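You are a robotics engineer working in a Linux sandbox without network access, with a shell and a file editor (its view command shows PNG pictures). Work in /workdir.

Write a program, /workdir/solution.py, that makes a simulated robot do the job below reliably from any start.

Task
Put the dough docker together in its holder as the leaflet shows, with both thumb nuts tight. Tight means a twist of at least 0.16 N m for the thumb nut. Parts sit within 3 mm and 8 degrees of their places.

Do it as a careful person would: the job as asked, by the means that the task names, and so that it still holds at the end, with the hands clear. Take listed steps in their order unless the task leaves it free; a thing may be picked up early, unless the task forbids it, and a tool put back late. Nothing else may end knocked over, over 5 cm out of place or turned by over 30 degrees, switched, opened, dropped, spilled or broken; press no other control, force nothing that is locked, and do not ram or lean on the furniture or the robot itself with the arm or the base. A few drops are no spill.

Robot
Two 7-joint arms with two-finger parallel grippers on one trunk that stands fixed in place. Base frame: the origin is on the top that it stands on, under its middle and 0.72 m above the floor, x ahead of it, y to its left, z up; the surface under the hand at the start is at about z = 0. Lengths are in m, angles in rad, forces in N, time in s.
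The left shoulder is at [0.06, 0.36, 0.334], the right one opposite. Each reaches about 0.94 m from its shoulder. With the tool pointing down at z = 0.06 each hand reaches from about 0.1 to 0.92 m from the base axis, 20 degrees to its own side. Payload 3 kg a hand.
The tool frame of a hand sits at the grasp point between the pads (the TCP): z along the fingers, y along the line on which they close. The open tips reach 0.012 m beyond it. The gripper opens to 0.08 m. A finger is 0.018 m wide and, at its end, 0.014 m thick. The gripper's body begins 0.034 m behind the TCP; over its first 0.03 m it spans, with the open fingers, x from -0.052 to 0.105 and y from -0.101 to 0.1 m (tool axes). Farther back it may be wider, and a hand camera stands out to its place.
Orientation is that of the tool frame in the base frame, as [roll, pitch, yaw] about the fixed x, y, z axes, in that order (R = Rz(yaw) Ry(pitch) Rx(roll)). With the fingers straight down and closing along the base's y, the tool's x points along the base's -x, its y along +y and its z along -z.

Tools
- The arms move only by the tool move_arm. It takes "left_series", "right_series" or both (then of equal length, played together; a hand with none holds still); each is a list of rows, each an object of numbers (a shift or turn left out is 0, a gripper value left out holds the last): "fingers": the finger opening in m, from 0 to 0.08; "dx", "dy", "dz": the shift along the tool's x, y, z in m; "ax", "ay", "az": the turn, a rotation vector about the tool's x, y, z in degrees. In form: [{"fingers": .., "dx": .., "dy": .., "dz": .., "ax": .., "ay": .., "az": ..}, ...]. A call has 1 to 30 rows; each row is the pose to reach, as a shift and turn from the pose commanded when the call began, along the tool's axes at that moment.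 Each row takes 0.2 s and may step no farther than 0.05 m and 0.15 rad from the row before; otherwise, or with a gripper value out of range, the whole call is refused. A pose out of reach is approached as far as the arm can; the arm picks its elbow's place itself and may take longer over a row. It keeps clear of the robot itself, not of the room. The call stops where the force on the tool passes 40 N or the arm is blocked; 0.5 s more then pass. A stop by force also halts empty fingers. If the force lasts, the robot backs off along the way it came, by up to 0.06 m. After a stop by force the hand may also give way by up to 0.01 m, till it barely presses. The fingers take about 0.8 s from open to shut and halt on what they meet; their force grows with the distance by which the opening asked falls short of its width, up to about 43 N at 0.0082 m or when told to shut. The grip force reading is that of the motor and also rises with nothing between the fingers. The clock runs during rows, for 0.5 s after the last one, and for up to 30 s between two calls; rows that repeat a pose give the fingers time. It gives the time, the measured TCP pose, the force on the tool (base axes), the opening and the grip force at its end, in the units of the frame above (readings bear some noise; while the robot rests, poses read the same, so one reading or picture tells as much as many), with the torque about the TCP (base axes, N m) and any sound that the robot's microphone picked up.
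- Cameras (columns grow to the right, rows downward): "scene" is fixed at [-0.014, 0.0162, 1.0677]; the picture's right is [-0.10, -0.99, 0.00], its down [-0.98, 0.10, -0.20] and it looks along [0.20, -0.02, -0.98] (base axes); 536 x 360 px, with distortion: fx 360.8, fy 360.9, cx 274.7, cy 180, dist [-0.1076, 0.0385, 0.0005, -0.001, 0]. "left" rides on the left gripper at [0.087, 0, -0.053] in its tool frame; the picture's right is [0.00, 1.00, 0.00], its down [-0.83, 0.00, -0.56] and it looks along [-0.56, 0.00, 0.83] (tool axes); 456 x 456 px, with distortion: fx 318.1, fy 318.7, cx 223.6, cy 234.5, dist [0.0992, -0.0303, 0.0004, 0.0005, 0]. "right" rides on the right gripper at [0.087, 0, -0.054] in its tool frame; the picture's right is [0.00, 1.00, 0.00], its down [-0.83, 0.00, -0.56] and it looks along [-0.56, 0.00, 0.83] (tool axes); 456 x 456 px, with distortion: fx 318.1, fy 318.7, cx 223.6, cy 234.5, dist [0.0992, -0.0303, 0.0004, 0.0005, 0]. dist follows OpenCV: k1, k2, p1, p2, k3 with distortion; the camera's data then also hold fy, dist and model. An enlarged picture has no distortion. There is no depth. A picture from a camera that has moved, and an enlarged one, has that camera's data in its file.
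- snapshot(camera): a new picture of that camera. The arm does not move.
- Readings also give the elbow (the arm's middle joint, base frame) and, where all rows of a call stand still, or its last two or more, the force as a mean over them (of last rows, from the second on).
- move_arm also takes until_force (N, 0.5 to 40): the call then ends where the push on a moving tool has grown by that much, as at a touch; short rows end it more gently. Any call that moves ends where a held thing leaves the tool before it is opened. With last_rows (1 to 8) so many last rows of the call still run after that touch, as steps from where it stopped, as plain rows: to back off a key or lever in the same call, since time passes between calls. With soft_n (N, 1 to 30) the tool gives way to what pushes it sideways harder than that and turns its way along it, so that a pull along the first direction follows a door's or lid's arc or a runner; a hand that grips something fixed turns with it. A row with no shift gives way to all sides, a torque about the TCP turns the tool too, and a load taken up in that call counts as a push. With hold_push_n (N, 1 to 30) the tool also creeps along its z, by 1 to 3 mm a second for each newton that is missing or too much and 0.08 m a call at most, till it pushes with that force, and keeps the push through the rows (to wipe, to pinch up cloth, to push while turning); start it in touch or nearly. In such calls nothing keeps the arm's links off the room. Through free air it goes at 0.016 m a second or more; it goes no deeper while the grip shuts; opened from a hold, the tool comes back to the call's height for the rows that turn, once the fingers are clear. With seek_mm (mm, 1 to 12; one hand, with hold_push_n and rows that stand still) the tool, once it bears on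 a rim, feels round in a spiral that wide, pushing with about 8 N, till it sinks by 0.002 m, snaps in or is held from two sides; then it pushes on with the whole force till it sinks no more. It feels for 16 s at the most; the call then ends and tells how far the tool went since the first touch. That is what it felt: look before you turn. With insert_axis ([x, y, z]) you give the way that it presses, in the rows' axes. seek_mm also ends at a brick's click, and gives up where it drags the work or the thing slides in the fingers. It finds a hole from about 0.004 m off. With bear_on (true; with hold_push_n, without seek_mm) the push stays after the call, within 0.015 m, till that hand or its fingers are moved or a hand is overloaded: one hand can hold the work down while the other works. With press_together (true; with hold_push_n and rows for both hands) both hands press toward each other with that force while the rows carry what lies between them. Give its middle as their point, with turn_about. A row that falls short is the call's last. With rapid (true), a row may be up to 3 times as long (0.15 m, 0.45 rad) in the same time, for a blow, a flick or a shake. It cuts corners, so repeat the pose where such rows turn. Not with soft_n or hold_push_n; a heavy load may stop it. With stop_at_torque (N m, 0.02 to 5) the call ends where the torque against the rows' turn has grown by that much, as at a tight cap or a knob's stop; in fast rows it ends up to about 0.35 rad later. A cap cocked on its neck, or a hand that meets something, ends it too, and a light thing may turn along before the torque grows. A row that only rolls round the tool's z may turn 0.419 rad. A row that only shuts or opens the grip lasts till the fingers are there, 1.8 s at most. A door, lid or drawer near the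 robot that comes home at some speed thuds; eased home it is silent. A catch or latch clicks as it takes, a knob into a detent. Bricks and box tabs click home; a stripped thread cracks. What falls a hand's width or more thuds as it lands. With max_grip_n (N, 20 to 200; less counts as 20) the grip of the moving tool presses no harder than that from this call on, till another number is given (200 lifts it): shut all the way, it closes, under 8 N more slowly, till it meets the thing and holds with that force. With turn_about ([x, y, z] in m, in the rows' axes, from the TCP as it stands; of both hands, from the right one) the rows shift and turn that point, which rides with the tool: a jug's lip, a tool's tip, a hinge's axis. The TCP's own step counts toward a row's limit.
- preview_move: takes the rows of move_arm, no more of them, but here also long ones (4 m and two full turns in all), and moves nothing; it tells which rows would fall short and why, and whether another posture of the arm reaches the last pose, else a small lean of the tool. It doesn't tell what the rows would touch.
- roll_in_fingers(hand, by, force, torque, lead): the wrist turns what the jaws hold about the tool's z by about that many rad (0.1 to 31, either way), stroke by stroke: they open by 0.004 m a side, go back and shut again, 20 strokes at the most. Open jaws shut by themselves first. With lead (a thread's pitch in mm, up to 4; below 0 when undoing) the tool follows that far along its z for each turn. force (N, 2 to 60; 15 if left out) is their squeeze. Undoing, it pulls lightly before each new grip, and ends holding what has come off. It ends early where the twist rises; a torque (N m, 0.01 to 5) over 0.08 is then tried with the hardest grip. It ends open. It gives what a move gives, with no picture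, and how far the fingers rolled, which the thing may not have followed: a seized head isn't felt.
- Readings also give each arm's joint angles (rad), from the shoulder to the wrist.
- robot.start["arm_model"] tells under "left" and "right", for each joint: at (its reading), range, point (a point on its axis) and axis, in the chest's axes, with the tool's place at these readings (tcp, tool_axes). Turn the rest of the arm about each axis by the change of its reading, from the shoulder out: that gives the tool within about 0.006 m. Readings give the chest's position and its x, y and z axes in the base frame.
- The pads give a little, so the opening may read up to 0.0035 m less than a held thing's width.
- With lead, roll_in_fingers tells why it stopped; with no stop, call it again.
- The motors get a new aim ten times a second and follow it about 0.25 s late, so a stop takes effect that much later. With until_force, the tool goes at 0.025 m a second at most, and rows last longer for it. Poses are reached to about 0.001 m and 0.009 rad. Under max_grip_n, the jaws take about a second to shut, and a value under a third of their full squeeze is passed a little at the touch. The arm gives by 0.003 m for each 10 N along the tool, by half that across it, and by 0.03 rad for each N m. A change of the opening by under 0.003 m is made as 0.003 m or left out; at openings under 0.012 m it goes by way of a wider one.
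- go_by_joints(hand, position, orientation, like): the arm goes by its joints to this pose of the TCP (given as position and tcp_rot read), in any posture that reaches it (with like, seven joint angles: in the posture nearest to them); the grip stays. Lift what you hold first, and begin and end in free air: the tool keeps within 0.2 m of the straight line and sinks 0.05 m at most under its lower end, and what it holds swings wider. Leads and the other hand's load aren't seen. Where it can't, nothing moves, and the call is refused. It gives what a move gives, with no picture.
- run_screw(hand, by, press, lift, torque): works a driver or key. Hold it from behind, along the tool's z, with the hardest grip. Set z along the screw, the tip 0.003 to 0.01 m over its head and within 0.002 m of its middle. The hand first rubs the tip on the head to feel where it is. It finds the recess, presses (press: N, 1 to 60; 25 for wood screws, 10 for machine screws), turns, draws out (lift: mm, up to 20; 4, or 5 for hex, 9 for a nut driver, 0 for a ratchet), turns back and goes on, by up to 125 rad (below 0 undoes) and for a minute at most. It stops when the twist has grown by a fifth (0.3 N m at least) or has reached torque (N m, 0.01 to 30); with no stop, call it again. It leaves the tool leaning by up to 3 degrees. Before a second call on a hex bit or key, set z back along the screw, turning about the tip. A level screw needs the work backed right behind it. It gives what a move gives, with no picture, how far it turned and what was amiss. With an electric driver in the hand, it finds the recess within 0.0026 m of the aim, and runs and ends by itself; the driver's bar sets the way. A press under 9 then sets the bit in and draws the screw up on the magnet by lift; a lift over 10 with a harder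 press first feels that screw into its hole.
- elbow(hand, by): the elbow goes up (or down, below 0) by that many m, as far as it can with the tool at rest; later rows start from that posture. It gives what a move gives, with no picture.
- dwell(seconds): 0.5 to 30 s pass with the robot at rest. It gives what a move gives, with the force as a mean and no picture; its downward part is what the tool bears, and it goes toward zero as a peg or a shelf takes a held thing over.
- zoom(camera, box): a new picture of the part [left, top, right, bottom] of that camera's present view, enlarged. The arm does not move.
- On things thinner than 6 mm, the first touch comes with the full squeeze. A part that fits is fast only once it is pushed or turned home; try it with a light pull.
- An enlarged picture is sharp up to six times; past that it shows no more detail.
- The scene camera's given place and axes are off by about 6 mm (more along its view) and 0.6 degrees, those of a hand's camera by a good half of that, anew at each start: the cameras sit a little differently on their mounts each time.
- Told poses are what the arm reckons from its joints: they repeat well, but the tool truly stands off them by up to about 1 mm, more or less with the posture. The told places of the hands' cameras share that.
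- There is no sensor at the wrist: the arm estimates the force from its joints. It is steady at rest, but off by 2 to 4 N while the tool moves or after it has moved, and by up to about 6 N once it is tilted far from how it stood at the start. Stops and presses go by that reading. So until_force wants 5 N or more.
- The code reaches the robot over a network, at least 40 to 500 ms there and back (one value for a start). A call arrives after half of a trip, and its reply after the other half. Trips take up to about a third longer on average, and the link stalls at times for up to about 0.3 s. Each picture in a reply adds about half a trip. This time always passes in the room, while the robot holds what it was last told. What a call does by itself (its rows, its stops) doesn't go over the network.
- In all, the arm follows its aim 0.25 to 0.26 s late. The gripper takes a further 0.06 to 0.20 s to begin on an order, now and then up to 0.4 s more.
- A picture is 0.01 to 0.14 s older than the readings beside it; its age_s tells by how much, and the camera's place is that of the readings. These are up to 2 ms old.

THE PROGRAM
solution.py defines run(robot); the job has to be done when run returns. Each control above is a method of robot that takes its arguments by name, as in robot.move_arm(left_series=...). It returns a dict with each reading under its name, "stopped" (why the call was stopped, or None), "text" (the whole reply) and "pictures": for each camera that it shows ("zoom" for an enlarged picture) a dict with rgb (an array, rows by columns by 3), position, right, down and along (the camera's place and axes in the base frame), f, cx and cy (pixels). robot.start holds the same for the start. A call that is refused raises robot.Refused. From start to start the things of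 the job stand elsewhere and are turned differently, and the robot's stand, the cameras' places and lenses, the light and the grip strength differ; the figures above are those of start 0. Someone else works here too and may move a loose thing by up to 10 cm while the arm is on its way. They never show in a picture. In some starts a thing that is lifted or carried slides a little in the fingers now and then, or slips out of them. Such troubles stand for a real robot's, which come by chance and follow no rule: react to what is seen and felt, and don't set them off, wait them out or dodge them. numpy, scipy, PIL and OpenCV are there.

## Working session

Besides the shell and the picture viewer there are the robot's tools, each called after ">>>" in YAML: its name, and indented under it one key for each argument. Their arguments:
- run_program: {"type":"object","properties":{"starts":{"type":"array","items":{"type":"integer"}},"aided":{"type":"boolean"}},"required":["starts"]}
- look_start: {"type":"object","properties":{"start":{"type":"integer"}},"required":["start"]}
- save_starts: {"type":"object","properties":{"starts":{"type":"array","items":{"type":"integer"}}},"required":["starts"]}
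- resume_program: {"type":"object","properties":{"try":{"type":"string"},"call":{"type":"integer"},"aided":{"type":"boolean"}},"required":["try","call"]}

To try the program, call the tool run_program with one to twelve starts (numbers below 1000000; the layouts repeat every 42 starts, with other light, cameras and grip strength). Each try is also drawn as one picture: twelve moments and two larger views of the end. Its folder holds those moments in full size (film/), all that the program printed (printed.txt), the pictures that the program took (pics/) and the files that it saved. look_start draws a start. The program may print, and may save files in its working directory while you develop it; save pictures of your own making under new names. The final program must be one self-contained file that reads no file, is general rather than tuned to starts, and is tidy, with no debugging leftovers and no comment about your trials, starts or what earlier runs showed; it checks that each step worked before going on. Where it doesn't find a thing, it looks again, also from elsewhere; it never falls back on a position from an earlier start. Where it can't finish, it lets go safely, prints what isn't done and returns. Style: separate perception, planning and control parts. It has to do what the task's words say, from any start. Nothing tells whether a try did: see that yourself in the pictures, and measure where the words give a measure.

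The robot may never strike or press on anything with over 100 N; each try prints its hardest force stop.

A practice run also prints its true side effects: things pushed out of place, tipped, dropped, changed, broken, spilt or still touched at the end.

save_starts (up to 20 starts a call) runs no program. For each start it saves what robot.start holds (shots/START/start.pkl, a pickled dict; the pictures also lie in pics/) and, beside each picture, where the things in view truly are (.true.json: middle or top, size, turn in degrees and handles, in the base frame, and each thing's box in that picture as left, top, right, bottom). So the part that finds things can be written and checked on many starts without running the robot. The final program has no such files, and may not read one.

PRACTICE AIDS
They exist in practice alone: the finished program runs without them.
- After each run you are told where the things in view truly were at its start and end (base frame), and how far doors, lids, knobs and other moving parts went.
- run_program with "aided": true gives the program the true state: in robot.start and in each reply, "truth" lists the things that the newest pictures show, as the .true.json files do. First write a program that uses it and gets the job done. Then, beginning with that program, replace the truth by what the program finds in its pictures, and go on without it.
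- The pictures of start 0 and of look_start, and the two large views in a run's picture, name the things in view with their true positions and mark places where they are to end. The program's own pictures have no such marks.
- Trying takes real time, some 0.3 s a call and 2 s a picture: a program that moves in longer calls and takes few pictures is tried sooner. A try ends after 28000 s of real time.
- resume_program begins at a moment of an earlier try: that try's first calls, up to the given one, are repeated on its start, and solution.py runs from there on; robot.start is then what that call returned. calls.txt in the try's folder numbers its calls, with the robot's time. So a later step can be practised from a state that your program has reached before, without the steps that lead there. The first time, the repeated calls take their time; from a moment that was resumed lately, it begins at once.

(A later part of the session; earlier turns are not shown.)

View /tmp/a.png

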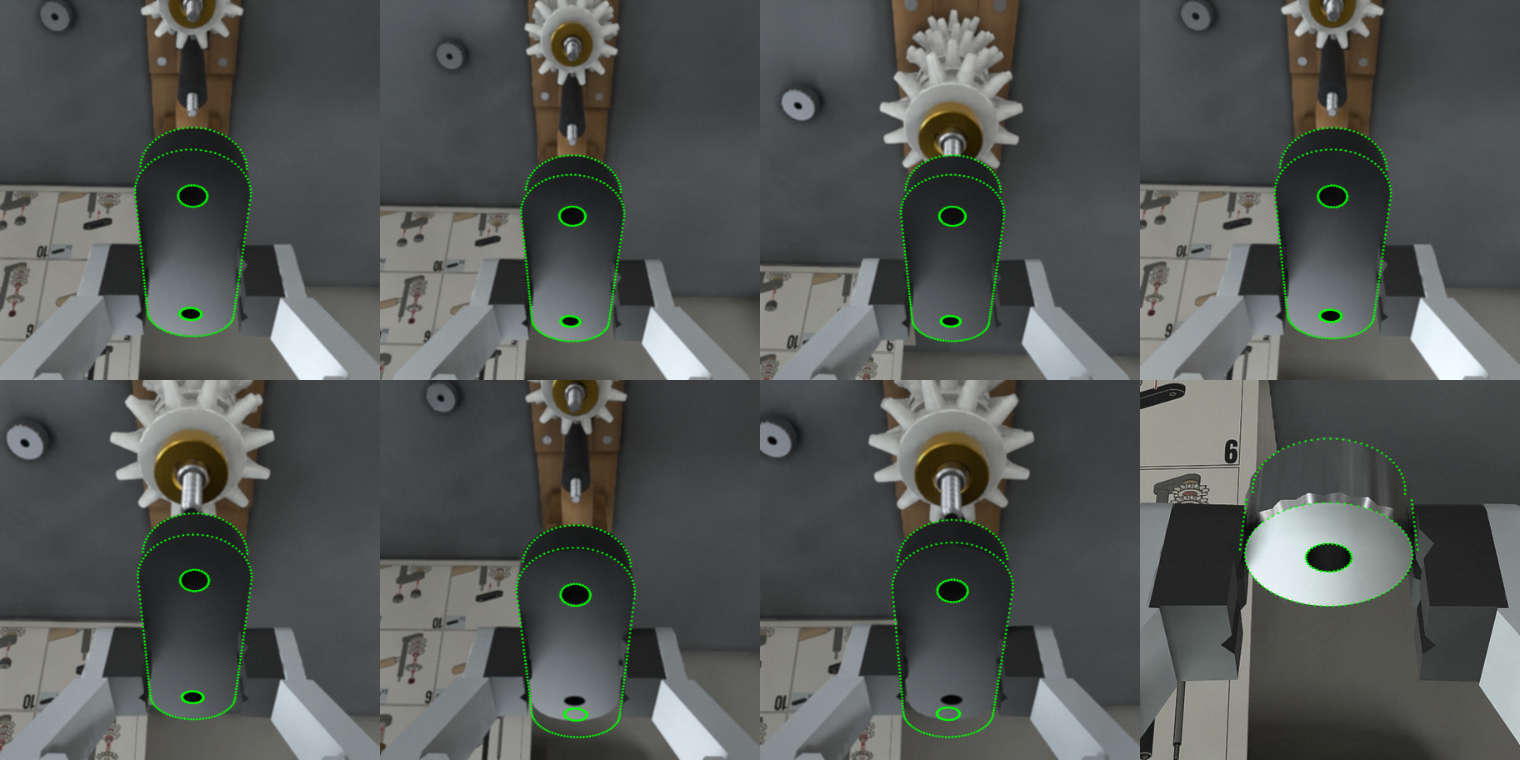

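```bash
cd /workdir; ls; wc -l src/*.py; cat src/g_job.py
```

```text
__pycache__
build.py
cal.py
cal2.py
cal3.py
col.py
dev.py
devtail.py
ed.py
explib.py
f.sh
frames.pkl
hook_d.py
hook_exp.py
hook_f.py
hook_g.py
hook_look.py
hook_m.py
hook_n.py
hook_phase.py
hook_prev.py
hook_pv.py
hook_pv2.py
hook_r.py
hook_t.py
lg.py
mont.py
o1.txt
o2.txt
p1.py
pics
prof
resume.json
runs
shots
solution.py
src
src_bak_0100
src_bak_0300
src_bak_0630
src_bak_0900
src_bak_1130
st1.py
st2.py
start0
stats.py
t1.py
t10.py
t11.py
t12.py
t13.py
t14.py
t15.py
t16.py
t17.py
t18.py
t19.py
t2.py
t20.py
t21.py
t22.py
t23.py
t24.py
t25.py
t26.py
t27.py
t3.py
t4.py
t5.out
t5.py
t5a.txt
t5b.txt
t6.py
t7.py
t8.py
t9.py
tri.py
view
wrap.py
    94 src/a_common.py
   229 src/b_models.py
   217 src/c_vision.py
   285 src/d_survey.py
   579 src/e_plan.py
   191 src/f_control.py
   669 src/g_job.py
  2264 total


# ======================================================================================
# The job
# ======================================================================================

ORDER = ("collar", *("wheel", "spacer") * 5, "wheel", "collar", "plate", "nut", "nut")
AXLE_LENGTH = 0.1445
PLATE_DEPTH = 0.010
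LOOSE_NUT_RISE = 0.0116
TIGHT, SURELY_TIGHT = 0.16, 0.22
STATIONS = (("right", 0.42, -0.28, 15), ("right", 0.22, -0.28, 30), ("right", 0.22, -0.04, 30),
            ("left", 0.42, -0.02, 15), ("left", 0.42, 0.22, 15), ("left", 0.22, 0.22, 30))
OUTER_STATIONS = (("right", 0.28, -0.58, 30), ("left", 0.28, 0.56, 30))
STATION_HEIGHT, UNSEEN_BEYOND = 0.45, 0.65
SPANS = {"collar": 0.014, "spacer": 0.013, "wheel": 0.03, "plate": 0.041, "nut": 0.016}
SURE = 0.75


class Bench:
    """The two hands, and what is known of the things on the top."""

    def __init__(self, robot):
        self.frame, self.columns, self.parts = None, cKDTree([-UP]), []
        unseen = Room([Block(Pose([UNSEEN_BEYOND + 1, 0, 0]), (1, 2), 0, 2.0)], self.columns)
        self.hands = {side: Hand(robot, side, unseen) for side in SIDES}
        self.models = {side: hand.model for side, hand in self.hands.items()}
        self.active = None
        self.to_do = list(ORDER)
        self.stack_depth, self.nuts_on = AXLE_LENGTH, []
        self.strain, self.first_views = {}, {}

    def other(self, side):
        return self.hands[SIDES[1 - SIDES.index(side)]]

    def use(self, side):
        """The hand of this side, once the other one is out of its way."""
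        self.other(side).park()
        self.active = side
        return self.hands[side]

    def stud(self, index):
        return self.frame @ Pose([index * STUD_SPAN * MM, 0, 0])

    def blocks(self, parts):
        top = self.frame.t[2] - self.stack_depth + 0.02 * bool(self.nuts_on)
        fixed = robot_blocks(self.models.values()) + wall_blocks(self.frame) + holder_blocks(self.frame, top)
        return fixed + [block_of(part) for part in parts]

    def rooms(self, without=None):
        blocks = self.blocks(part for part in self.parts if part is not without)
        return {side: Room(blocks, self.columns, self.other(side).parked_balls) for side in SIDES}

    def under_shoulder(self, point):
        return any(apart(point, model.points[0]) < 0.095 for model in self.models.values())

    def station_views(self, side, x, y, tilt, count=3):
        hand = self.use(side)
        R = pointing_down(0, tilt * DEG)
        pose = Pose((x, y, STATION_HEIGHT) - R @ hand.camera.t, R)
        if not hand.travel(pose):
            return []
        if hand.width < WIDEST - 5 * MM:
            hand.open()
        views = [hand.look_wide()]
        for shift in ((0.045, 0, 0), (0, 0.045, 0))[:count - 1]:
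            hand.move(pose.shifted(shift))
            views.append(hand.look_wide())
        return views

    def survey(self):
        """Looks the top over, calibrates both cameras on the frame, and maps parts and obstacles."""
        groups = [(station[0], self.station_views(*station)) for station in STATIONS]
        views = [view for _, group in groups for view in group]
        self.first_views = {station: group[0] for station, (_, group) in zip(STATIONS, groups) if group}
        self.take_holder(views)
        self.calibrate_cameras()
        for side, group in groups:
            for view in group:
                view.camera = view.told @ self.hands[side].mount
        for side, model in self.models.items():
            margin = margin_at_studs(model, Pose(self.frame.t, pointing_down(0)))
            self.strain[side] = shortfall(margin, 0.2) if margin > 0 else 2.0
        self.take_in([group for _, group in groups])

    def take_in(self, groups):
        """Adds the parts and the obstacles that the views from some stations show."""
        self.note(parts_in_all([view for group in groups for view in group]))
        raised = np.vstack([np.zeros((0, 3)), *(raised_points(group) for group in groups if group)])
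        known = self.blocks(part for part in self.parts if part.score > 0.8)
        self.columns = cKDTree(np.vstack([self.columns.data, columns_under(raised, known)]))
        for hand in self.hands.values():
            hand.room = Room(wall_blocks(self.frame), self.columns)

    def take_holder(self, views):
        holder = find_holder(views)
        if holder.score < 0.3:
            raise GaveUp("the holder is not in sight")
        self.frame = holder.pose

    @property
    def capped(self):
        return "plate" not in self.to_do

    def frame_shape(self):
        return (capped_shape if self.capped else studs_shape)(self.stack_depth / MM, self.nuts_on)

    def frame_view(self, hand, radius):
        return hand.look_at(self.frame @ (np.array([STUD_SPAN / 2, 0, -12]) * MM), radius)

    def sight_frame(self, hand, wanted):
        """Views of the studs from several sides, with the fit of the frame in each."""
        inward = -1 if hand.side == "left" else 1
        views, frames = [], []
        for distance, yaw, tilt in ((0.17, 0, 10), (0.3, 0, 20), (0.15, 45, 30), (0.13, 90, 0), (0.13, 40, -5),
                                    (0.13, -15, 0)):
            middle = self.frame @ np.array([STUD_SPAN * MM / 2, 0, 0])
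            pose = hand.aimed_at(middle, distance, inward * yaw * DEG, tilt * DEG)
            if not views and not hand.travel(pose.at_height(max(pose.t[2], TRAVEL_HEIGHT))):
                continue
            if not hand.move(pose):
                continue
            view = self.frame_view(hand, 0.05 if views else 0.06)
            fit = find_frame(view, self.frame_shape(), self.frame, rough=not views)
            if fit.score > 0.4:
                views.append(view)
                frames.append(fit.pose)
                self.frame = frames[0]
            if len(views) == wanted:
                break
        return views, frames

    def calibrate_camera(self, hand):
        """Finds how a hand's camera sits on its mount. Returns the frame as that hand then sees it, or None."""
        hand.mount = Pose()
        views, frames = self.sight_frame(hand, 6)
        if len(views) < 3:
            return None
        hand.mount, self.frame, miss = calibrate(views, frames)
        hand.tip_height = self.frame.t[2]
        return self.frame if miss < 0.6 * MM else None

    def calibrate_cameras(self):
        for _ in range(3):
            left, right = (self.calibrate_camera(self.use(side)) for side in SIDES)
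            if left and right and np.linalg.norm(left.t - right.t) < 4 * MM:
                return
            self.find_holder_again()
        raise GaveUp("the cameras do not agree on where the frame's studs are")

    def find_holder_again(self):
        self.take_holder([view for station in STATIONS for view in self.station_views(*station, count=2)])

    def refit_frame(self, hand):
        """Measures the frame anew, for it has play in its holder. Returns whether it is in sight.

        The plate is easier to make out than the ends of the studs, but it has play on them too.
        """
        guess = self.frame.at_height(hand.tip_height)
        for radius in (0.004, 0.02):
            view = self.frame_view(hand, 0.04 + radius)
            fit = locate(view, self.frame_shape(), [guess], radius, (0.005, 0.005, 0.0003, 0.015, 0.015, 0.03))
            if fit.score > 0.45:
                self.frame = fit.pose
                if self.capped:
                    fit = locate(view, studs_shape(self.stack_depth / MM, self.nuts_on), [fit.pose], 0.0007,
                                 (0.0005, 0.0005, 0.0003, 0.015, 0.015, 0.015))
                    self.frame = fit.pose if fit.score > 0.4 else self.frame
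                return True
        return False

    def recover_frame(self):
        """Finds the frame again, in case its holder was moved."""
        self.find_holder_again()
        if not self.sight_frame(self.hands[self.active], 1)[0]:
            raise GaveUp("the frame's studs are not in sight")

    def note(self, sightings):
        """Takes in parts that were seen; they replace what was thought to be in their places.

        Returns whether any of them is news.
        """
        news = False
        for seen in sightings:
            same = [part for part in self.parts if overlap(part, seen) or overlap(seen, part)]
            if (within(self.frame.inverse() @ seen.pose.t, HOLDER) or self.under_shoulder(seen.pose.t)
                    or any(part.astray for part in same)):
                continue
            if len(same) == 1 and same[0].kind == seen.kind:
                news |= differs(same[0], seen.pose)
                same[0].pose, same[0].score = seen.pose, max(seen.score, same[0].score)
            elif seen.score > 0.8 or not same:
                self.parts = [part for part in self.parts if part not in same] + [seen]
                news = True
        return news

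    def glance(self, hand):
        return self.note([part for part in parts_in(hand.look_wide()) if part.score > SURE])

    def lacks(self, kind):
        """Whether fewer parts of this kind are known than are still to be put on."""
        return sum(part.kind == kind and part.score > SURE for part in self.parts) < self.to_do.count(kind)

    def search(self, kind):
        """Looks from one station after another, the nearest first, until no part of this kind is lacking.

        A part that fell may lean, stand on edge or lie on the holder. It shows as a change since the survey.
        """
        here, spots = self.hands[self.active].pose.t[:2], []
        stack = self.frame @ np.vstack([circle(Wheel.reach, 0)[0] * MM - depth * UP
                                        for depth in (AXLE_LENGTH, self.stack_depth)])
        for station in sorted(STATIONS,
                              key=lambda station: (station[0] != self.active, np.linalg.norm(here - station[1:3]))):
            views = self.station_views(*station) if self.lacks(kind) else []
            self.note(parts_in_all(views))
            if views and station in self.first_views:
                spots += new_spots(self.first_views[station], views[0], kind, stack)
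        spots = [spot for spot in spots if not self.under_shoulder(spot)
                 and all(part.score < SURE or gap(part, spot[None])[0] > 3 * MM for part in self.parts)]
        for spot in likeliest_first(spots)[:6] + [self.stud(1).t - 0.014 * UP] * (not self.capped):
            if self.lacks(kind):
                self.examine(kind, spot)
        for station in OUTER_STATIONS:
            if self.lacks(kind):
                self.take_in([self.station_views(*station)])

    def examine(self, kind, spot):
        """Looks at a spot from several sides for a part that lies anyhow, and takes it in if it is there."""
        hand = self.use(SIDES[int(spot[1] < self.frame.t[1])])
        room, inward, views = self.rooms()[hand.side], -1 if hand.side == "left" else 1, []
        for yaw, tilt in ((0, 34), (0, 12), (80, 12), (-50, 12), (130, 20), (45, 44), (-90, 30), (90, 34), (170, 14)):
            pose = hand.aimed_at(spot, 0.41 - 0.6 * spot[2], inward * yaw * DEG, tilt * DEG)
            if len(views) < 4 and can_hover(hand.model, room, pose) and hand.travel(pose):
                views.append(hand.look_at(spot, SPANS[kind] + 0.035))
        found = stray_in(views, kind, spot) if len(views) > 1 else None
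        if found and found.score > (0.5 if kind == "nut" else 0.58) and apart(found.middle, self.frame.t) > 0.01:
            self.parts = [part for part in self.parts
                          if apart(part.middle, found.middle) > (0.01 if part.score > SURE else 0.03)]
            self.parts.append(replace(found, score=1.0))


class Fetcher:
    """Finds a part on the top and brings it up in one hand."""

    def __init__(self, bench):
        self.bench = bench
        self.failed, self.searched = [], set()

    def choose(self, kind):
        """The part to take next: a sure one near the axle, where the room shrinks as the stack grows."""
        bench = self.bench
        if bench.lacks(kind) and (kind not in self.searched or not any(part.kind == kind for part in bench.parts)):
            bench.search(kind)
            self.searched.add(kind)
        parts = [part for part in bench.parts if part.kind == kind]
        if not parts:
            raise GaveUp(f"no {kind} is in sight")
        return min(parts, key=lambda part: (part.score < SURE, part.snags - 3.5 * part.astray,
                                            apart(part.middle, bench.frame.t)))

    def best_way(self, part):
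        """A reach at which to take a part, or one with a shift by which to move it out first; None if there is neither.

        A wheel's pins give a poor hold to a hand that leans far.
        """
        bench, rooms, flat_wheel = self.bench, self.bench.rooms(part), part.kind == "wheel" and not part.astray
        grasps = sorted(plan_grasps(part, bench.models, rooms, self.failed, bench.strain),
                        key=lambda grasp: (flat_wheel and not is_upright(grasp.pose),
                                           grasp.cost + 0.1 * (grasp.side != bench.active)))
        grasp, way = grasps[0] if grasps else None, None
        at_holder = within(bench.frame.inverse() @ part.middle, HOLDER, 0.025)
        if part.astray and at_holder and (grasp is None or part.snags > 1):
            way = plan_rake(part, off_holder(part, bench.frame), bench.models, rooms, self.failed)
        elif part.score > SURE and (grasp is None or (flat_wheel and not is_upright(grasp.pose))):
            way = plan_slide(part, bench.models, rooms, self.failed, -1 * MM if part.slides < 3 else 1 * MM)
        elif part.score > SURE and flat_wheel and grasp.cost - bench.strain[grasp.side] > 2:
            way = plan_slide(part, bench.models, rooms, self.failed, 5 * MM)
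            way = way if way and way[0].cost < grasp.cost - bench.strain[grasp.side] - 1 else None
        return way or (grasp, None)

    def fetch(self, kind):
        """Returns the hand that holds a part of this kind, and the part's pose in the tool's frame."""
< truncated lines 371-461 >
...lanned, reach)
        else:
            hand.open(reach.opening)
            ready = hand.sink(backed_off(pose, block_of(part).top + 0.02)) and (hand.feel(pose, force=6) or rakes)
            self.failed.append(reach)
        if ready:
            start = hand.pose
            if not hand.feel(start.shifted(shift * (0.1, 0.1, 1)), start.shifted(shift), force=25 if rakes else 12):
                self.failed.append(reach)
            part.pose = part.pose.shifted((hand.pose.t - start.t) * (1, 1, 0))
            part.slides += 1
            if reach.closes:
                hand.open(reach.opening)
            elif not rakes:
                hand.move(hand.pose.shifted(-0.004 * shift / np.linalg.norm(shift)))
            if rakes or part.astray:
                self.forget(part)

    def put_down(self, hand, held):
        """Lays what a hand holds on an open place, from where it can be taken afresh."""
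        bench, kind, shape = self.bench, hand.load, SHAPES[hand.load]
        tilt, lean = righting(shape, held)
        taker, tried = bench.models[min(SIDES, key=lambda side: (bench.strain[side], side != hand.side))], []
        for rest in plan_rests(kind, hand.side, hand.model, bench.rooms()[hand.side], tilt, taker):
            if len(tried) == 6 or any(np.linalg.norm(rest.pose.t - other.pose.t) < 0.05 for other in tried):
                continue
            tried.append(rest)
            if (hand.travel(backed_off(rest.pose, TRAVEL_HEIGHT), rest.angles)
                    and hand.sink(backed_off(rest.pose, 0.04))):
                hand.feel(rest.pose, force=6)
                lying = hand.pose @ held
                flat = upright([*middle_of(shape, lying)[:2], shape.height * MM], lying.yaw)
                bench.parts.append(Part(kind, flat if lean < 45 * DEG else lying, SURE + 0.01))
                hand.open(rest.opening)
                hand.rise(TRAVEL_HEIGHT)
                return
        raise GaveUp(f"there is no room to put down the {kind}")


class Assembler:
    """Puts the parts in their places, one after another, and checks each."""

    def __init__(self, bench):
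        self.bench, self.fetcher = bench, Fetcher(bench)
        self.held = None
        self.trim = {side: np.zeros(3) for side in SIDES}

    def seat(self, kind, stud, phase):
        """The pose in which a part is to end."""
        bench = self.bench
        frame = upright(bench.stud(stud).t, bench.frame.yaw + phase)
        depth = Stud.LENGTH * MM if kind == "plate" else bench.stack_depth
        if kind == "plate":
            frame = Pose((bench.stud(0).t + bench.stud(1).t) / 2, frame.R)
        return frame.shifted((SHAPES[kind].height * MM - depth) * UP)

    def tool_for(self, kind, goal):
        """The tool pose that puts the held part at the goal, with the fingers across the frame."""
        period = SHAPES[kind].period or 1e-3
        tool = goal @ self.held.inverse()
        off = wrap(self.bench.frame.yaw - heading(tool))
        return tool.turned(period * np.round(off / period) * UP, goal.t)

    def suits(self, hand, tool):
        """Whether the part lies in the fingers so that the hand can lower it at this pose."""
        return is_upright(tool) and abs(self.held.t[0]) < 0.014 and margin_at_studs(hand.model, tool) > 0

    def lookout(self, tool):
        """A pose with these axes from which the camera sees both studs below a held part."""
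        ahead = turn(heading(tool) * UP) @ np.array([0.04 + 0.08 * tilt_of(tool), 0, 0])
        return Pose(self.bench.frame.t + ahead, tool.R).at_height(TRAVEL_HEIGHT)

    def measure_held(self, hand):
        """Measures how the part lies in the fingers now."""
        shape, guess = SHAPES[hand.load], hand.pose @ self.held
        for reach in (0.008, 0.014):
            view = hand.look_at(guess.t, SPANS[hand.load] + reach)
            fit = locate(view, shape, [guess], reach, (0.004, 0.004, 0.002, 0.1, 0.1, 0.1))
            if fit.score > 0.45 * shape.usual_score:
                self.held = hand.pose.inverse() @ fit.pose
                return

    def sight_studs(self, hand):
        """Measures the frame from the lookout, or from beside it. Returns whether it is in sight."""
        lookout = hand.pose
        return self.bench.refit_frame(hand) or any(hand.move(lookout.shifted(shift)) and self.bench.refit_frame(hand)
                                                   for shift in ((0.02, 0.02, 0), (0.02, -0.02, 0.02)))

    def line_up(self, hand, seat):
        """Brings the held part just over the tip. Returns whether the hand could do so."""
        kind = hand.load
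        for gap in (0.015, 0.005):
            self.measure_held(hand)
            above = self.tool_for(kind, seat.at_height(self.bench.frame.t[2] + SHAPES[kind].height * MM + gap))
            if not (self.suits(hand, above) and hand.move(above, step=Hand.GENTLE_STEP)):
                return False
        return True

    def lower(self, hand, seat):
        """Lowers the held part as far as the hand can go with it. Returns whether it went that far.

        Where the part catches at the start of its close fit, the hand tries again a little aside.
        A nut has to be felt to meet its thread.
        """
        kind, frame = hand.load, self.bench.frame
        seated = self.tool_for(kind, seat).shifted(self.trim[hand.side])
        end = seated.at_height(max(seated.t[2] + 1.5 * MM, deepest_over_studs(seated, frame)))
        gate = seated.t[2] + frame.t[2] + SHAPES[kind].height * MM - seat.t[2]
        gate -= 0.0 if kind in ("plate", "nut") else Stud.LENGTH * MM
        enough = gate - 2.8 * MM if kind == "nut" else end.t[2] + 2.5 * MM
        if not hand.feel(end.at_height(gate + 2.5 * MM)):
            return False
        for aside in (np.zeros(3), *(1 * MM * turn(step * 144 * DEG * UP)[:, 0] for step in range(5))):
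            hand.home_in(end.shifted(aside).at_height(gate + 2.5 * MM))
            if hand.feel(end.shifted(aside)) and kind == "nut":
                return False
            if hand.pose.t[2] < enough:
                self.trim[hand.side] += 0.5 * aside
                return True
            hand.move(hand.pose.at_height(gate + 2.5 * MM))
        return False

    def thread(self, hand, stud, phase):
        """Carries the held part to its stud, lowers it and lets go. Returns whether it came to that."""
        bench, kind = self.bench, hand.load
        for _ in range(3):
            tool = self.tool_for(kind, self.seat(kind, stud, phase))
            if not (self.suits(hand, tool) and hand.travel(self.lookout(tool))):
                break
            if not self.sight_studs(hand):
                self.fetcher.put_down(hand, self.held)
                bench.recover_frame()
                return False
            seat = self.seat(kind, stud, phase)
            if self.line_up(hand, seat) and self.lower(hand, seat):
                hand.open(WIDTHS[kind] + SPARE_OPENING)
                return True
            print(f"the {kind} does not go on; trying again")
            hand.move(hand.pose.at_height(max(hand.pose.t[2], bench.frame.t[2] + 0.03)), step=0.005)
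        bench.strain[hand.side] += 1.0 if is_upright(tool) else 0.0
        self.fetcher.put_down(hand, self.held)
        return False

    def measure_placed(self, hand, kind, guess, play):
        """The fit of a part on its stud, which may be up to `play` above or below the guess."""
        view = hand.look_at(guess.t, SPANS[kind] + 0.006 + play)
        shape = SHAPES[kind]
        guesses = [guess.shifted(rise * UP).turned(yaw * UP) for rise in np.arange(-play, play + 1e-4, 1.5 * MM)
                   for yaw in (shape.yaws - 12 * DEG if kind == "wheel" else (0,))]
        best = sorted(guesses, key=lambda pose: -fit_score(view, shape, pose, 3.0))[:3]
        return max((locate(view, shape, [pose], 0.002, (0.001, 0.001, 0.002, 0.03, 0.03, 0.1), tries=1)
                    for pose in best),
                   key=lambda fit: fit.score)

    def inspect(self, hand, kind, seat):
        """The pose of a part that is seen to be down on its seat, or None if no view shows it there."""
        hand.rise(self.bench.frame.t[2] + 0.05, WIDEST)
        for yaw in (None, 25, -25):
            if yaw is not None:
                pose = hand.aimed_at(seat.t, 0.22, self.bench.frame.yaw + yaw * DEG, 0.0)
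                if not hand.travel(pose.at_height(TRAVEL_HEIGHT)):
                    continue
            fit = self.measure_placed(hand, kind, seat, 3 * MM)
            if fit.score > 0.45 * SHAPES[kind].usual_score and abs(fit.pose.t[2] - seat.t[2]) < 3.5 * MM:
                return fit.pose
        return None

    def put_on(self, kind, stud, phase=0.0):
        """Sets a part of this kind on a stud. Returns the hand that did it and where the part is seen."""
        bench = self.bench
        for _ in range(10):
            try:
                hand, self.held = self.fetcher.fetch(kind)
                if not self.thread(hand, stud, phase):
                    continue
            except Slipped as slip:
                print(slip)
                hand = bench.hands[bench.active]
                hand.open()
            if apart(hand.pose.t, bench.stud(stud).t) < 0.06:
                seat = self.seat(kind, stud, phase)
                if kind == "nut":
                    seat = seat.at_height(bench.frame.t[2] + LOOSE_NUT_RISE)
                placed = self.inspect(hand, kind, seat)
                if placed:
                    return hand, placed
            self.fetcher.searched.discard(kind)
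            hand.rise(TRAVEL_HEIGHT)
            bench.glance(hand)
        raise GaveUp(f"the {kind} could not be put in its place")

    def stagger(self, hand, seat):
        """Turns a wheel on the axle until its pins point as the leaflet shows. Returns whether they are seen to."""
        bench = self.bench
        for allowed in np.array([3, 3, 3, 5, 5, 6]) * DEG:
            wheel = self.inspect(hand, "wheel", seat)
            if wheel is None or abs(wrap(wheel.yaw - seat.yaw, Wheel.PITCH)) < allowed:
                return wheel is not None
            nudge = plan_nudge(wheel, seat, hand.side, hand.model, bench.rooms()[hand.side])
            if nudge is None or not hand.travel(backed_off(nudge[0].pose, TRAVEL_HEIGHT), nudge[0].angles):
                hand = bench.use(bench.other(hand.side).side)
                hand.travel(self.lookout(Pose(R=pointing_down(bench.frame.yaw))))
                continue
            way = nudge[1]
            hand.grip()
            if hand.sink(backed_off(way[0], way[0].t[2] + 0.012)) and hand.feel(way[0]):
                hand.feel(*way[1:3], force=6)
                hand.move(way[3], step=0.005)
            hand.rise(bench.frame.t[2] + 0.05)
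            hand.open()
        return False

    def regrip_nut(self, hand, nut, back, force):
        """Winds the open hand back, centres it on the nut and grips. Returns the nut's pose."""
        if back:
            hand.roll(back)
        for _ in range(3):
            fit = self.measure_placed(hand, "nut", nut, 1.5 * MM)
            if fit.score > 0.4:
                hand.move(Pose(fit.pose.t + 1 * MM * UP, pointing_down(heading(hand.pose))))
                hand.grip(force)
                return upright(fit.pose.t)
            hand.roll(0.4)
        raise GaveUp("the nut is not in sight on its stud")

    def tighten(self, hand, nut, seat):
        """Turns a nut down in a grip that slips before the thread can suffer. Returns the twist that it bore.

        Slipping fingers shake the wheels round, so the last turns go step by step and end when the twist rises.
        The twist reading is rough, so it has to pass the mark twice, with no long free run in between, and
        by a margin unless the fingers are felt to slip: a slipping grip peaks above what is read at rest.
        """
        opening, twists, slips = WIDTHS["nut"] + 0.01, [0.0, 0.0], 0
        hand.move(Pose(nut.t + 1 * MM * UP, pointing_down(heading(hand.pose))), opening=opening, step=0.005)
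        for _ in range(30):
            back, forth = hand.room_to_roll()
            nut = self.regrip_nut(hand, nut, back if forth < 1.5 else 0.0, Hand.NUT_GRIP)
            if nut.t[2] > seat.t[2] + 2.8 * MM:
                hand.roll(hand.room_to_roll()[1], lead=THREAD_LEAD, press=0.5 * MM)
                hand.open(opening)
                continue
            rolled, ribs = hand.roll_until_twist(SURELY_TIGHT)
            if rolled > 2.5 and ribs < 2:
                twists, slips = [0.0, 0.0], 0
            twists, slips = sorted([*twists, hand.let_go_twist(opening)]), slips + ribs
            if twists[-2] > (SURELY_TIGHT if slips < 4 else TIGHT):
                break
        return twists[-2]

    def assemble(self):
        bench, wheel_seat = self.bench, None
        while bench.to_do:
            kind = bench.to_do[0]
            if kind == "nut":
                stud = 1 - len(bench.nuts_on)
                hand, nut = self.put_on(kind, stud)
                bench.nuts_on.append(stud)
                twist = self.tighten(hand, nut, self.seat(kind, stud, 0.0))
                print(f"{'A nut is tight with' if twist > TIGHT else 'Not done: a nut bears only'} {twist:.2f} N m.")
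            else:
                phase = Wheel.PITCH / 2 * (kind == "wheel" and bench.to_do.count(kind) % 2)
                hand, _ = self.put_on(kind, 0, phase)
                if kind == "wheel":
                    wheel_seat = self.seat(kind, 0, phase)
                if wheel_seat and kind != "plate" and not self.stagger(hand, wheel_seat) and kind != "wheel":
                    number = ORDER.count("wheel") - bench.to_do.count("wheel")
                    print(f"Not done: the pins of wheel {number} are not seen to point as they should.")
                bench.stack_depth = PLATE_DEPTH if kind == "plate" else bench.stack_depth - SHAPES[kind].height * MM
            bench.to_do.pop(0)

    def clear_hands(self):
        """Puts down what a hand still holds, and draws both hands away."""
        for hand in self.bench.hands.values():
            try:
                if hand.load:
                    self.fetcher.put_down(hand, self.held)
            except (GaveUp, Slipped) as trouble:
                print(trouble)
                hand.load = None
                hand.feel(hand.pose.at_height(0.02), force=6)
            if hand.width < WIDEST - 5 * MM:
                hand.open(min(hand.width + SPARE_OPENING, WIDEST))
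            hand.rise(TRAVEL_HEIGHT)


def run(robot):
    bench = Bench(robot)
    assembler = Assembler(bench)
    try:
        bench.survey()
        assembler.assemble()
    except Exception as trouble:
        print(f"Not done, because {trouble}. Still to do: {', '.join(bench.to_do)}.")
    try:
        assembler.clear_hands()
    except robot.Refused as trouble:
        print(f"Not done: the hands could not be drawn away, because {trouble}.")
```

```bash
cd /workdir; cat t27.py; cat ed.py; cat build.py
```

```text
import glob,pickle,numpy as np,time
src=''.join(open(f).read() for f in sorted(glob.glob('/workdir/src/[a-c]*.py'))); exec(src)
ims=[]
for run,kind,ns,held in (('038_start58','plate',(488,489,492,519,521,553,555),(0,0,0.0034)),('037_start48','nut',(996,),(0,0,0.001))):
  for n in ns:
    D=pickle.load(open('/workdir/runs/%s/v/%04d.pkl'%(run,n),'rb')); view=View(D['pic'],Pose(*D['mount'])); tool=Pose(*D['tool'])
    H=Pose(held,np.diag([1.,-1,-1])); shape=SHAPES[kind]; t=time.time()
    gs=[tool@H.turned(np.array([0,p*DEG,0]),np.zeros(3)).shifted((0,0,s*MM)) for p in (-24,-16,-8,0,8,16,24) for s in (0,3,6)]
    f=locate(view,shape,gs,0.014,(0.004,0.004,0.002,0.1,0.1,0.1),tries=8)
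    h=tool.inverse()@f.pose
    print(n,'%.2f'%f.score,np.round(h.t*1e3,1),np.round(h.R[:,2],3),'%.1fs'%(time.time()-t))
    im=np.ascontiguousarray((np.clip(view.image**2-0.01,0,1)*255).astype(np.uint8)[:,:,::-1])
    for p in outline(view,shape,f.pose)[1]: cv2.circle(im,tuple(np.round(p*16).astype(int).tolist()),10,(0,255,0),-1,cv2.LINE_AA,4)
    ims.append(cv2.resize(im,(380,380)))
cv2.imwrite('/tmp/a.png',np.vstack([np.hstack(ims[:4]),np.hstack(ims[4:])]))
def sub(p,a,b,n=1):
    p='/workdir/'+p if '/' in p or p.startswith('dev') else __import__('glob').glob('/workdir/src/%s*.py'%p)[0]
    s=open(p).read(); assert s.count(a)>=1,('missing',a[:60]); assert n==0 or s.count(a)==n,('count',s.count(a),a[:60]); open(p,'w').write(s.replace(a,b))
def between(p,a,b,new):
    p=__import__('glob').glob('/workdir/src/%s*.py'%p)[0]
    s=open(p).read(); i=s.index(a); j=s.index(b,i+1) if b else len(s); open(p,'w').write(s[:i]+new+s[j:])
import glob,sys
s=''.join(open(f).read() for f in sorted(glob.glob('/workdir/src/*.py')))
if 'final' not in sys.argv:
    s+=open('/workdir/devtail.py').read()
    for a in sys.argv[1:]: s+=open(a).read()
open('/workdir/solution.py','w').write(s); compile(s,'solution.py','exec'); print(len(s.split('\n')),'lines')
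```

```bash
cd /workdir; cat src/a_common.py src/c_vision.py
```

```text
"""Puts the dough docker together in its holder and tightens its two thumb nuts.

The file has four parts: perception (what the hand cameras show), planning (which hand goes
where, clear of what), control (the calls to the robot) and the job itself.
Lengths are in metres and angles in radians unless a name or a comment says otherwise.
"""
from copy import copy
from dataclasses import dataclass, replace
from functools import cached_property

import cv2
import numpy as np
from scipy.optimize import least_squares
from scipy.spatial import cKDTree
from scipy.spatial.transform import Rotation

MM = 1e-3
DEG = np.pi / 180
UP = np.array([0.0, 0.0, 1.0])
SIDES = ("left", "right")


def turn(vector):
    """The rotation matrix of a rotation vector."""
    return cv2.Rodrigues(np.asarray(vector, float))[0]


def turn_vector(matrix):
    return Rotation.from_matrix(matrix).as_rotvec()


def wrap(angle, period=2 * np.pi):
    return (angle + period / 2) % period - period / 2


def apart(one, other):
    """The level distance between two points."""
    return float(np.linalg.norm((one - other)[:2]))


class Pose:
    """A rigid placement: `pose @ pose` chains two, `pose @ points` places points."""

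    def __init__(self, t=(0.0, 0.0, 0.0), R=None):
        self.t = np.array(t, float)
        self.R = np.eye(3) if R is None else np.array(R, float)

    def __matmul__(self, other):
        if isinstance(other, Pose):
            return Pose(self @ other.t, self.R @ other.R)
        return np.asarray(other, float) @ self.R.T + self.t

    def inverse(self):
        return Pose(-self.R.T @ self.t, self.R.T)

    def shifted(self, shift):
        return Pose(self.t + shift, self.R)

    def at_height(self, z):
        return Pose([self.t[0], self.t[1], z], self.R)

    def turned(self, vector, about=None):
        """Turned by a rotation vector of the outer frame, about a point (or its own origin)."""
        about = self.t if about is None else about
        rotation = turn(vector)
        return Pose(about + rotation @ (self.t - about), rotation @ self.R)

    @property
    def yaw(self):
        return float(np.arctan2(self.R[1, 0], self.R[0, 0]))

    @property
    def lean(self):
        """The angle between its z axis and the vertical."""
        return float(np.arccos(np.clip(self.R[2, 2], -1, 1)))


def upright(position, yaw=0.0):
    return Pose(position, turn(yaw * UP))


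def pointing_down(yaw, tilt=0.0):
    """Tool axes with the camera behind the fingers as seen along `yaw`; `tilt` raises the camera."""
    return turn(yaw * UP) @ np.diag([-1.0, 1.0, -1.0]) @ turn([0.0, tilt, 0.0])


def heading(tool):
    """The yaw of a tool pose, as `pointing_down` counts it."""
    return float(np.arctan2(-tool.R[0, 1], tool.R[1, 1]))


def tilt_of(tool):
    """The tilt of a tool pose, as `pointing_down` counts it."""
    return float(np.arctan2(tool.R[2, 0], -tool.R[2, 2]))


# ======================================================================================
# Perception: pictures, and fitting a shape to one
# ======================================================================================

class View:
    """An undistorted picture of a hand camera; `mount` corrects the camera's told pose."""

    def __init__(self, picture, mount):
        self.image = np.sqrt(np.asarray(picture["rgb"], np.float32) / 255 + 0.01)
        self.f = float(picture["f"])
        self.centre = np.array([picture["cx"], picture["cy"]], float)
        u, _, v = np.linalg.svd(np.c_[picture["right"], picture["down"], picture["along"]])
        self.told = Pose(picture["position"], u @ v)
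        self.camera = self.told @ mount
        self.size = np.array(self.image.shape[1::-1])
        self._slopes = {}

    def shrunk(self, times):
        """The same view with coarser pixels."""
        view = copy(self)
        view.image = cv2.resize(self.image, None, fx=1 / times, fy=1 / times, interpolation=cv2.INTER_AREA)
        view.f, view.centre, view.size = self.f / times, (self.centre + 0.5) / times - 0.5, self.size // times
        view._slopes = {}
        return view

    def project(self, points, camera=None):
        local = (camera or self.camera).inverse() @ points
        return self.centre + self.f * local[..., :2] / np.maximum(local[..., 2:], 1e-3)

    def pixel_size(self, point):
        return (self.camera.inverse() @ point)[2] / self.f

    def inside(self, pixels, border=2):
        return np.all((pixels >= border) & (pixels <= self.size - 1 - border), axis=-1)

    def rays(self, pixels):
        flat = (np.asarray(pixels, float) - self.centre) / self.f
        return np.concatenate([flat, np.ones_like(flat[..., :1])], axis=-1) @ self.camera.R.T

    def on_level(self, pixels, z):
        """Where the sight lines of pixels meet the level plane at height z."""
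        rays = self.rays(pixels)
        return self.camera.t + rays * (z - self.camera.t[2]) / rays[..., 2:]

    def plane_map(self, z):
        """The homography from (x, y) on the level plane at height z to pixels."""
        lens = np.array([[self.f, 0, self.centre[0]], [0, self.f, self.centre[1]], [0, 0, 1]])
        world = self.camera.inverse()
        return lens @ np.c_[world.R[:, :2], world @ (z * UP)]

    @cached_property
    def tints(self):
        """Redness, blueness and brightness of each pixel as logarithms, against those of the grey top."""
        logs = 2 * np.log(cv2.GaussianBlur(self.image, (0, 0), 0.7))
        tints = np.dstack([logs[..., 0] - logs[..., 1], logs[..., 2] - logs[..., 1], logs.mean(axis=2)])
        some = tints[::4, ::4].reshape(-1, 3)
        chroma = np.hypot(some[:, 0], some[:, 1])
        return tints - np.median(some[chroma <= np.quantile(chroma, 0.7)], axis=0)

    def slopes(self, blur):
        if blur not in self._slopes:
            self._slopes[blur] = Slopes(self.image, blur)
        return self._slopes[blur]


def sample(image, pixels):
    pixels = np.asarray(pixels, np.float32).reshape(len(pixels), -1, 2)
    return cv2.remap(image, pixels, None, cv2.INTER_LINEAR, borderMode=cv2.BORDER_CONSTANT)


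class Slopes:
    """The colour gradients of a picture.

    `field` holds each pixel's edge direction as a doubled angle, near unit length on any clear
    edge and near zero in grain, so that it depends on neither light nor the sign of the contrast.
    """

    def __init__(self, image, blur, valid=None):
        smooth = cv2.GaussianBlur(image, (0, 0), blur)
        self.dx, self.dy = (cv2.Scharr(smooth, cv2.CV_32F, *order, scale=blur / 32) for order in ((1, 0), (0, 1)))
        xx, yy, xy = ((a * b).sum(axis=2) for a, b in ((self.dx, self.dx), (self.dy, self.dy), (self.dx, self.dy)))
        energy = xx + yy
        self.grain = 8 * float(np.quantile(energy if valid is None else energy[valid], 0.3)) + 2e-5
        self.field = np.dstack([xx - yy, 2 * xy]) / (energy + self.grain)[..., None]

    def agreement(self, pixels, normals):
        """How well the picture's edges run like a model's: 1 at best, about 0 by chance."""
        return (sample(self.field, pixels)[:, 0] * doubled(normals)).sum(axis=1)

    def nearest_edges(self, pixels, normals, reach):
        """For each point, the offset of the likeliest edge along its normal, and a weight."""
        steps = np.arange(-np.ceil(reach) - 1, np.ceil(reach) + 2)
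        probes = pixels[:, None] + steps[:, None] * normals[:, None]
        dx, dy = sample(self.dx, probes), sample(self.dy, probes)
        nx, ny = normals[:, 0, None, None], normals[:, 1, None, None]
        across, along = ((dx * nx + dy * ny) ** 2).sum(axis=2), ((dy * nx - dx * ny) ** 2).sum(axis=2)
        before, here, after = (np.sqrt(across[:, i:len(steps) - 2 + i]) for i in range(3))
        clear = (across / (across + 4 * along + self.grain))[:, 1:-1] * ((here >= before) & (here > after))
        best = np.argmax(clear * here ** 0.3 * np.exp(-0.5 * (steps[1:-1] / (0.6 * reach)) ** 2), axis=1)
        before, here, after, weight = (a[np.arange(len(best)), best] for a in (before, here, after, clear))
        fraction = 0.5 * (after - before) / np.maximum(2 * here - before - after, 1e-9)
        return steps[1:-1][best] + np.clip(fraction, -0.5, 0.5), weight


def doubled(normals):
    return np.c_[normals[:, 0] ** 2 - normals[:, 1] ** 2, 2 * normals[:, 0] * normals[:, 1]]


def outline(view, shape, pose):
    """The shape's edge points in the picture: their places in space, pixels and unit normals."""
    if shape.reversible and (view.camera.t - middle_of(shape, pose)) @ pose.R[:, 2] < 0:
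        pose = turned_over(shape, pose)
    points, tangents = shape.edges(pose.inverse() @ view.camera.t)
    points, tangents = pose @ points, tangents @ pose.R.T
    pixels = view.project(points)
    along = view.project(points + 1e-4 * tangents) - pixels
    normals = along[:, ::-1] * (-1, 1) / (np.linalg.norm(along, axis=1, keepdims=True) + 1e-12)
    return points, pixels, normals


def match_map(field, pixels, normals, anchor):
    """The mean agreement of an outline, for its anchor put on each pixel of an edge field."""
    offsets = pixels - anchor
    low = np.minimum(np.floor(offsets.min(axis=0)), 0).astype(int)
    size = np.maximum(np.floor(offsets.max(axis=0)), 0).astype(int) - low + 2
    corner = np.floor(offsets).astype(int)
    part = offsets - corner
    kernel = np.zeros((size[1], size[0], 2), np.float32)
    for step in ((0, 0), (0, 1), (1, 0), (1, 1)):
        share = np.prod(np.where(step, part, 1 - part), axis=1, keepdims=True)
        column, row = (corner + step - low).T
        np.add.at(kernel, (row, column), share * doubled(normals) / len(pixels))
    return sum(cv2.filter2D(np.ascontiguousarray(field[..., i]), -1, kernel[..., i], anchor=tuple((-low).tolist()),
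                            borderType=cv2.BORDER_CONSTANT) for i in range(2))


@dataclass
class Fit:
    pose: Pose
    score: float


def fit_score(view, shape, pose, blur=1.5):
    _, pixels, normals = outline(view, shape, pose)
    return float(view.slopes(blur).agreement(pixels, normals).mean())


def refine(view, shape, pose, prior, spread, reaches=(6, 4, 3, 2, 2), blur=1.5):
    """Draws a pose onto the picture's edges; `spread` (3 shifts, 3 turns) ties it to `prior`."""
    for reach in reaches:
        points, pixels, normals = outline(view, shape, pose)
        offsets, weights = view.slopes(blur).nearest_edges(pixels, normals, reach)
        weights = weights * view.inside(pixels, reach + 2) * 40 / len(points)
        moves = [np.broadcast_to(axis, points.shape) for axis in np.eye(3)]
        moves += [np.cross(axis, points - pose.t) for axis in np.eye(3)]
        jacobian = np.array([((view.project(points + 1e-5 * m) - pixels) * normals).sum(axis=1)
                             for m in moves]).T / 1e-5
        drift = np.r_[pose.t - prior.t, turn_vector(pose.R @ prior.R.T)]
        stiffness = np.diag(np.asarray(spread, float) ** -2)
        step = np.zeros(6)
        for _ in range(4):
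            trust = weights / (1 + ((offsets - jacobian @ step) / (0.35 * reach)) ** 2)
            weighted = jacobian.T * trust
            step = np.linalg.solve(weighted @ jacobian + stiffness, weighted @ offsets - stiffness @ drift)
        pose = pose.turned(step[3:]).shifted(step[:3])
    return Fit(pose, fit_score(view, shape, pose, blur))


def locate(view, shape, guesses, radius, spread, tries=3):
    """The best fit of a shape within `radius` (level, as seen) of any of the guessed poses."""
    pixel = view.pixel_size(guesses[0].t)
    shrink = int(np.clip(round(0.25 * MM / pixel), 1, 3))
    field = Slopes(cv2.resize(view.image, None, fx=1 / shrink, fy=1 / shrink, interpolation=cv2.INTER_AREA), 1.0).field
    grid = np.dstack(np.meshgrid(np.arange(field.shape[1]), np.arange(field.shape[0]))) * shrink + (shrink - 1) / 2
    starts = []
    for guess in guesses:
        _, pixels, normals = outline(view, shape, guess)
        anchor = view.project(guess.t)
        scores = match_map(field, pixels / shrink, normals, anchor / shrink)
        scores[np.linalg.norm(grid - anchor, axis=2) > radius / pixel + shrink] = -1
        peaks = (scores == cv2.dilate(scores, np.ones((3, 3), np.uint8))) & (scores > max(0.75 * scores.max(), -1))
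        starts += [(score, guess, spot) for score, spot in zip(scores[peaks], grid[peaks])]
    fits = [Fit(guesses[0], -1.0)]
    for _, guess, spot in sorted(starts, key=lambda start: -start[0])[:tries]:
        moved = Pose(view.on_level(spot, guess.t[2]), guess.R)
        fits.append(refine(view, shape, moved, moved, spread))
    return max(fits, key=lambda fit: fit.score)


def find_frame(view, shape, guess, rough):
    """A fit of the frame near a guess that is good or `rough`; its score is that of the piece that fits worst."""
    yaws = np.arange(-12, 13, 3) * DEG if rough else (0.0,)
    for radius in (0.025, 0.012) if rough else (0.012,):
        middle = guess @ np.array([STUD_SPAN * MM / 2, 0, 0])
        guesses = [guess.turned(yaw * UP, middle) for yaw in yaws]
        guess = locate(view, shape, guesses, radius, (0.01, 0.01, 0.004, 0.02, 0.02, 0.1)).pose
    return Fit(guess, min(fit_score(view, piece, guess @ Pose(at * MM)) for piece, at in shape.pieces))


def calibrate(views, frames):
    """The mount of a camera and the frame's pose, from single fits of the frame in several views."""
    marks = np.array([[x, 0, z] for x in (0, STUD_SPAN) for z in (0, -Stud.LENGTH)]) * MM
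    seen = [view.project(frame @ marks) for view, frame in zip(views, frames)]

    def poses(x):
        return Pose(x[:3], turn(x[3:6])), frames[0].turned(x[9:]).shifted(x[6:9])

    def misses(x):
        mount, frame = poses(x)
        off = [(view.project(frame @ marks, view.told @ mount) - pixels).ravel() * view.pixel_size(frame.t) / (0.2 * MM)
               for view, pixels in zip(views, seen)]
        return np.concatenate(off + [x[:3] / (4 * MM), x[3:6] / (0.4 * DEG)])

    solved = least_squares(misses, np.zeros(12), loss="soft_l1", x_scale=1e-3)
    return *poses(solved.x), 0.2 * MM * float(np.median(np.abs(solved.fun[:-6])))
```

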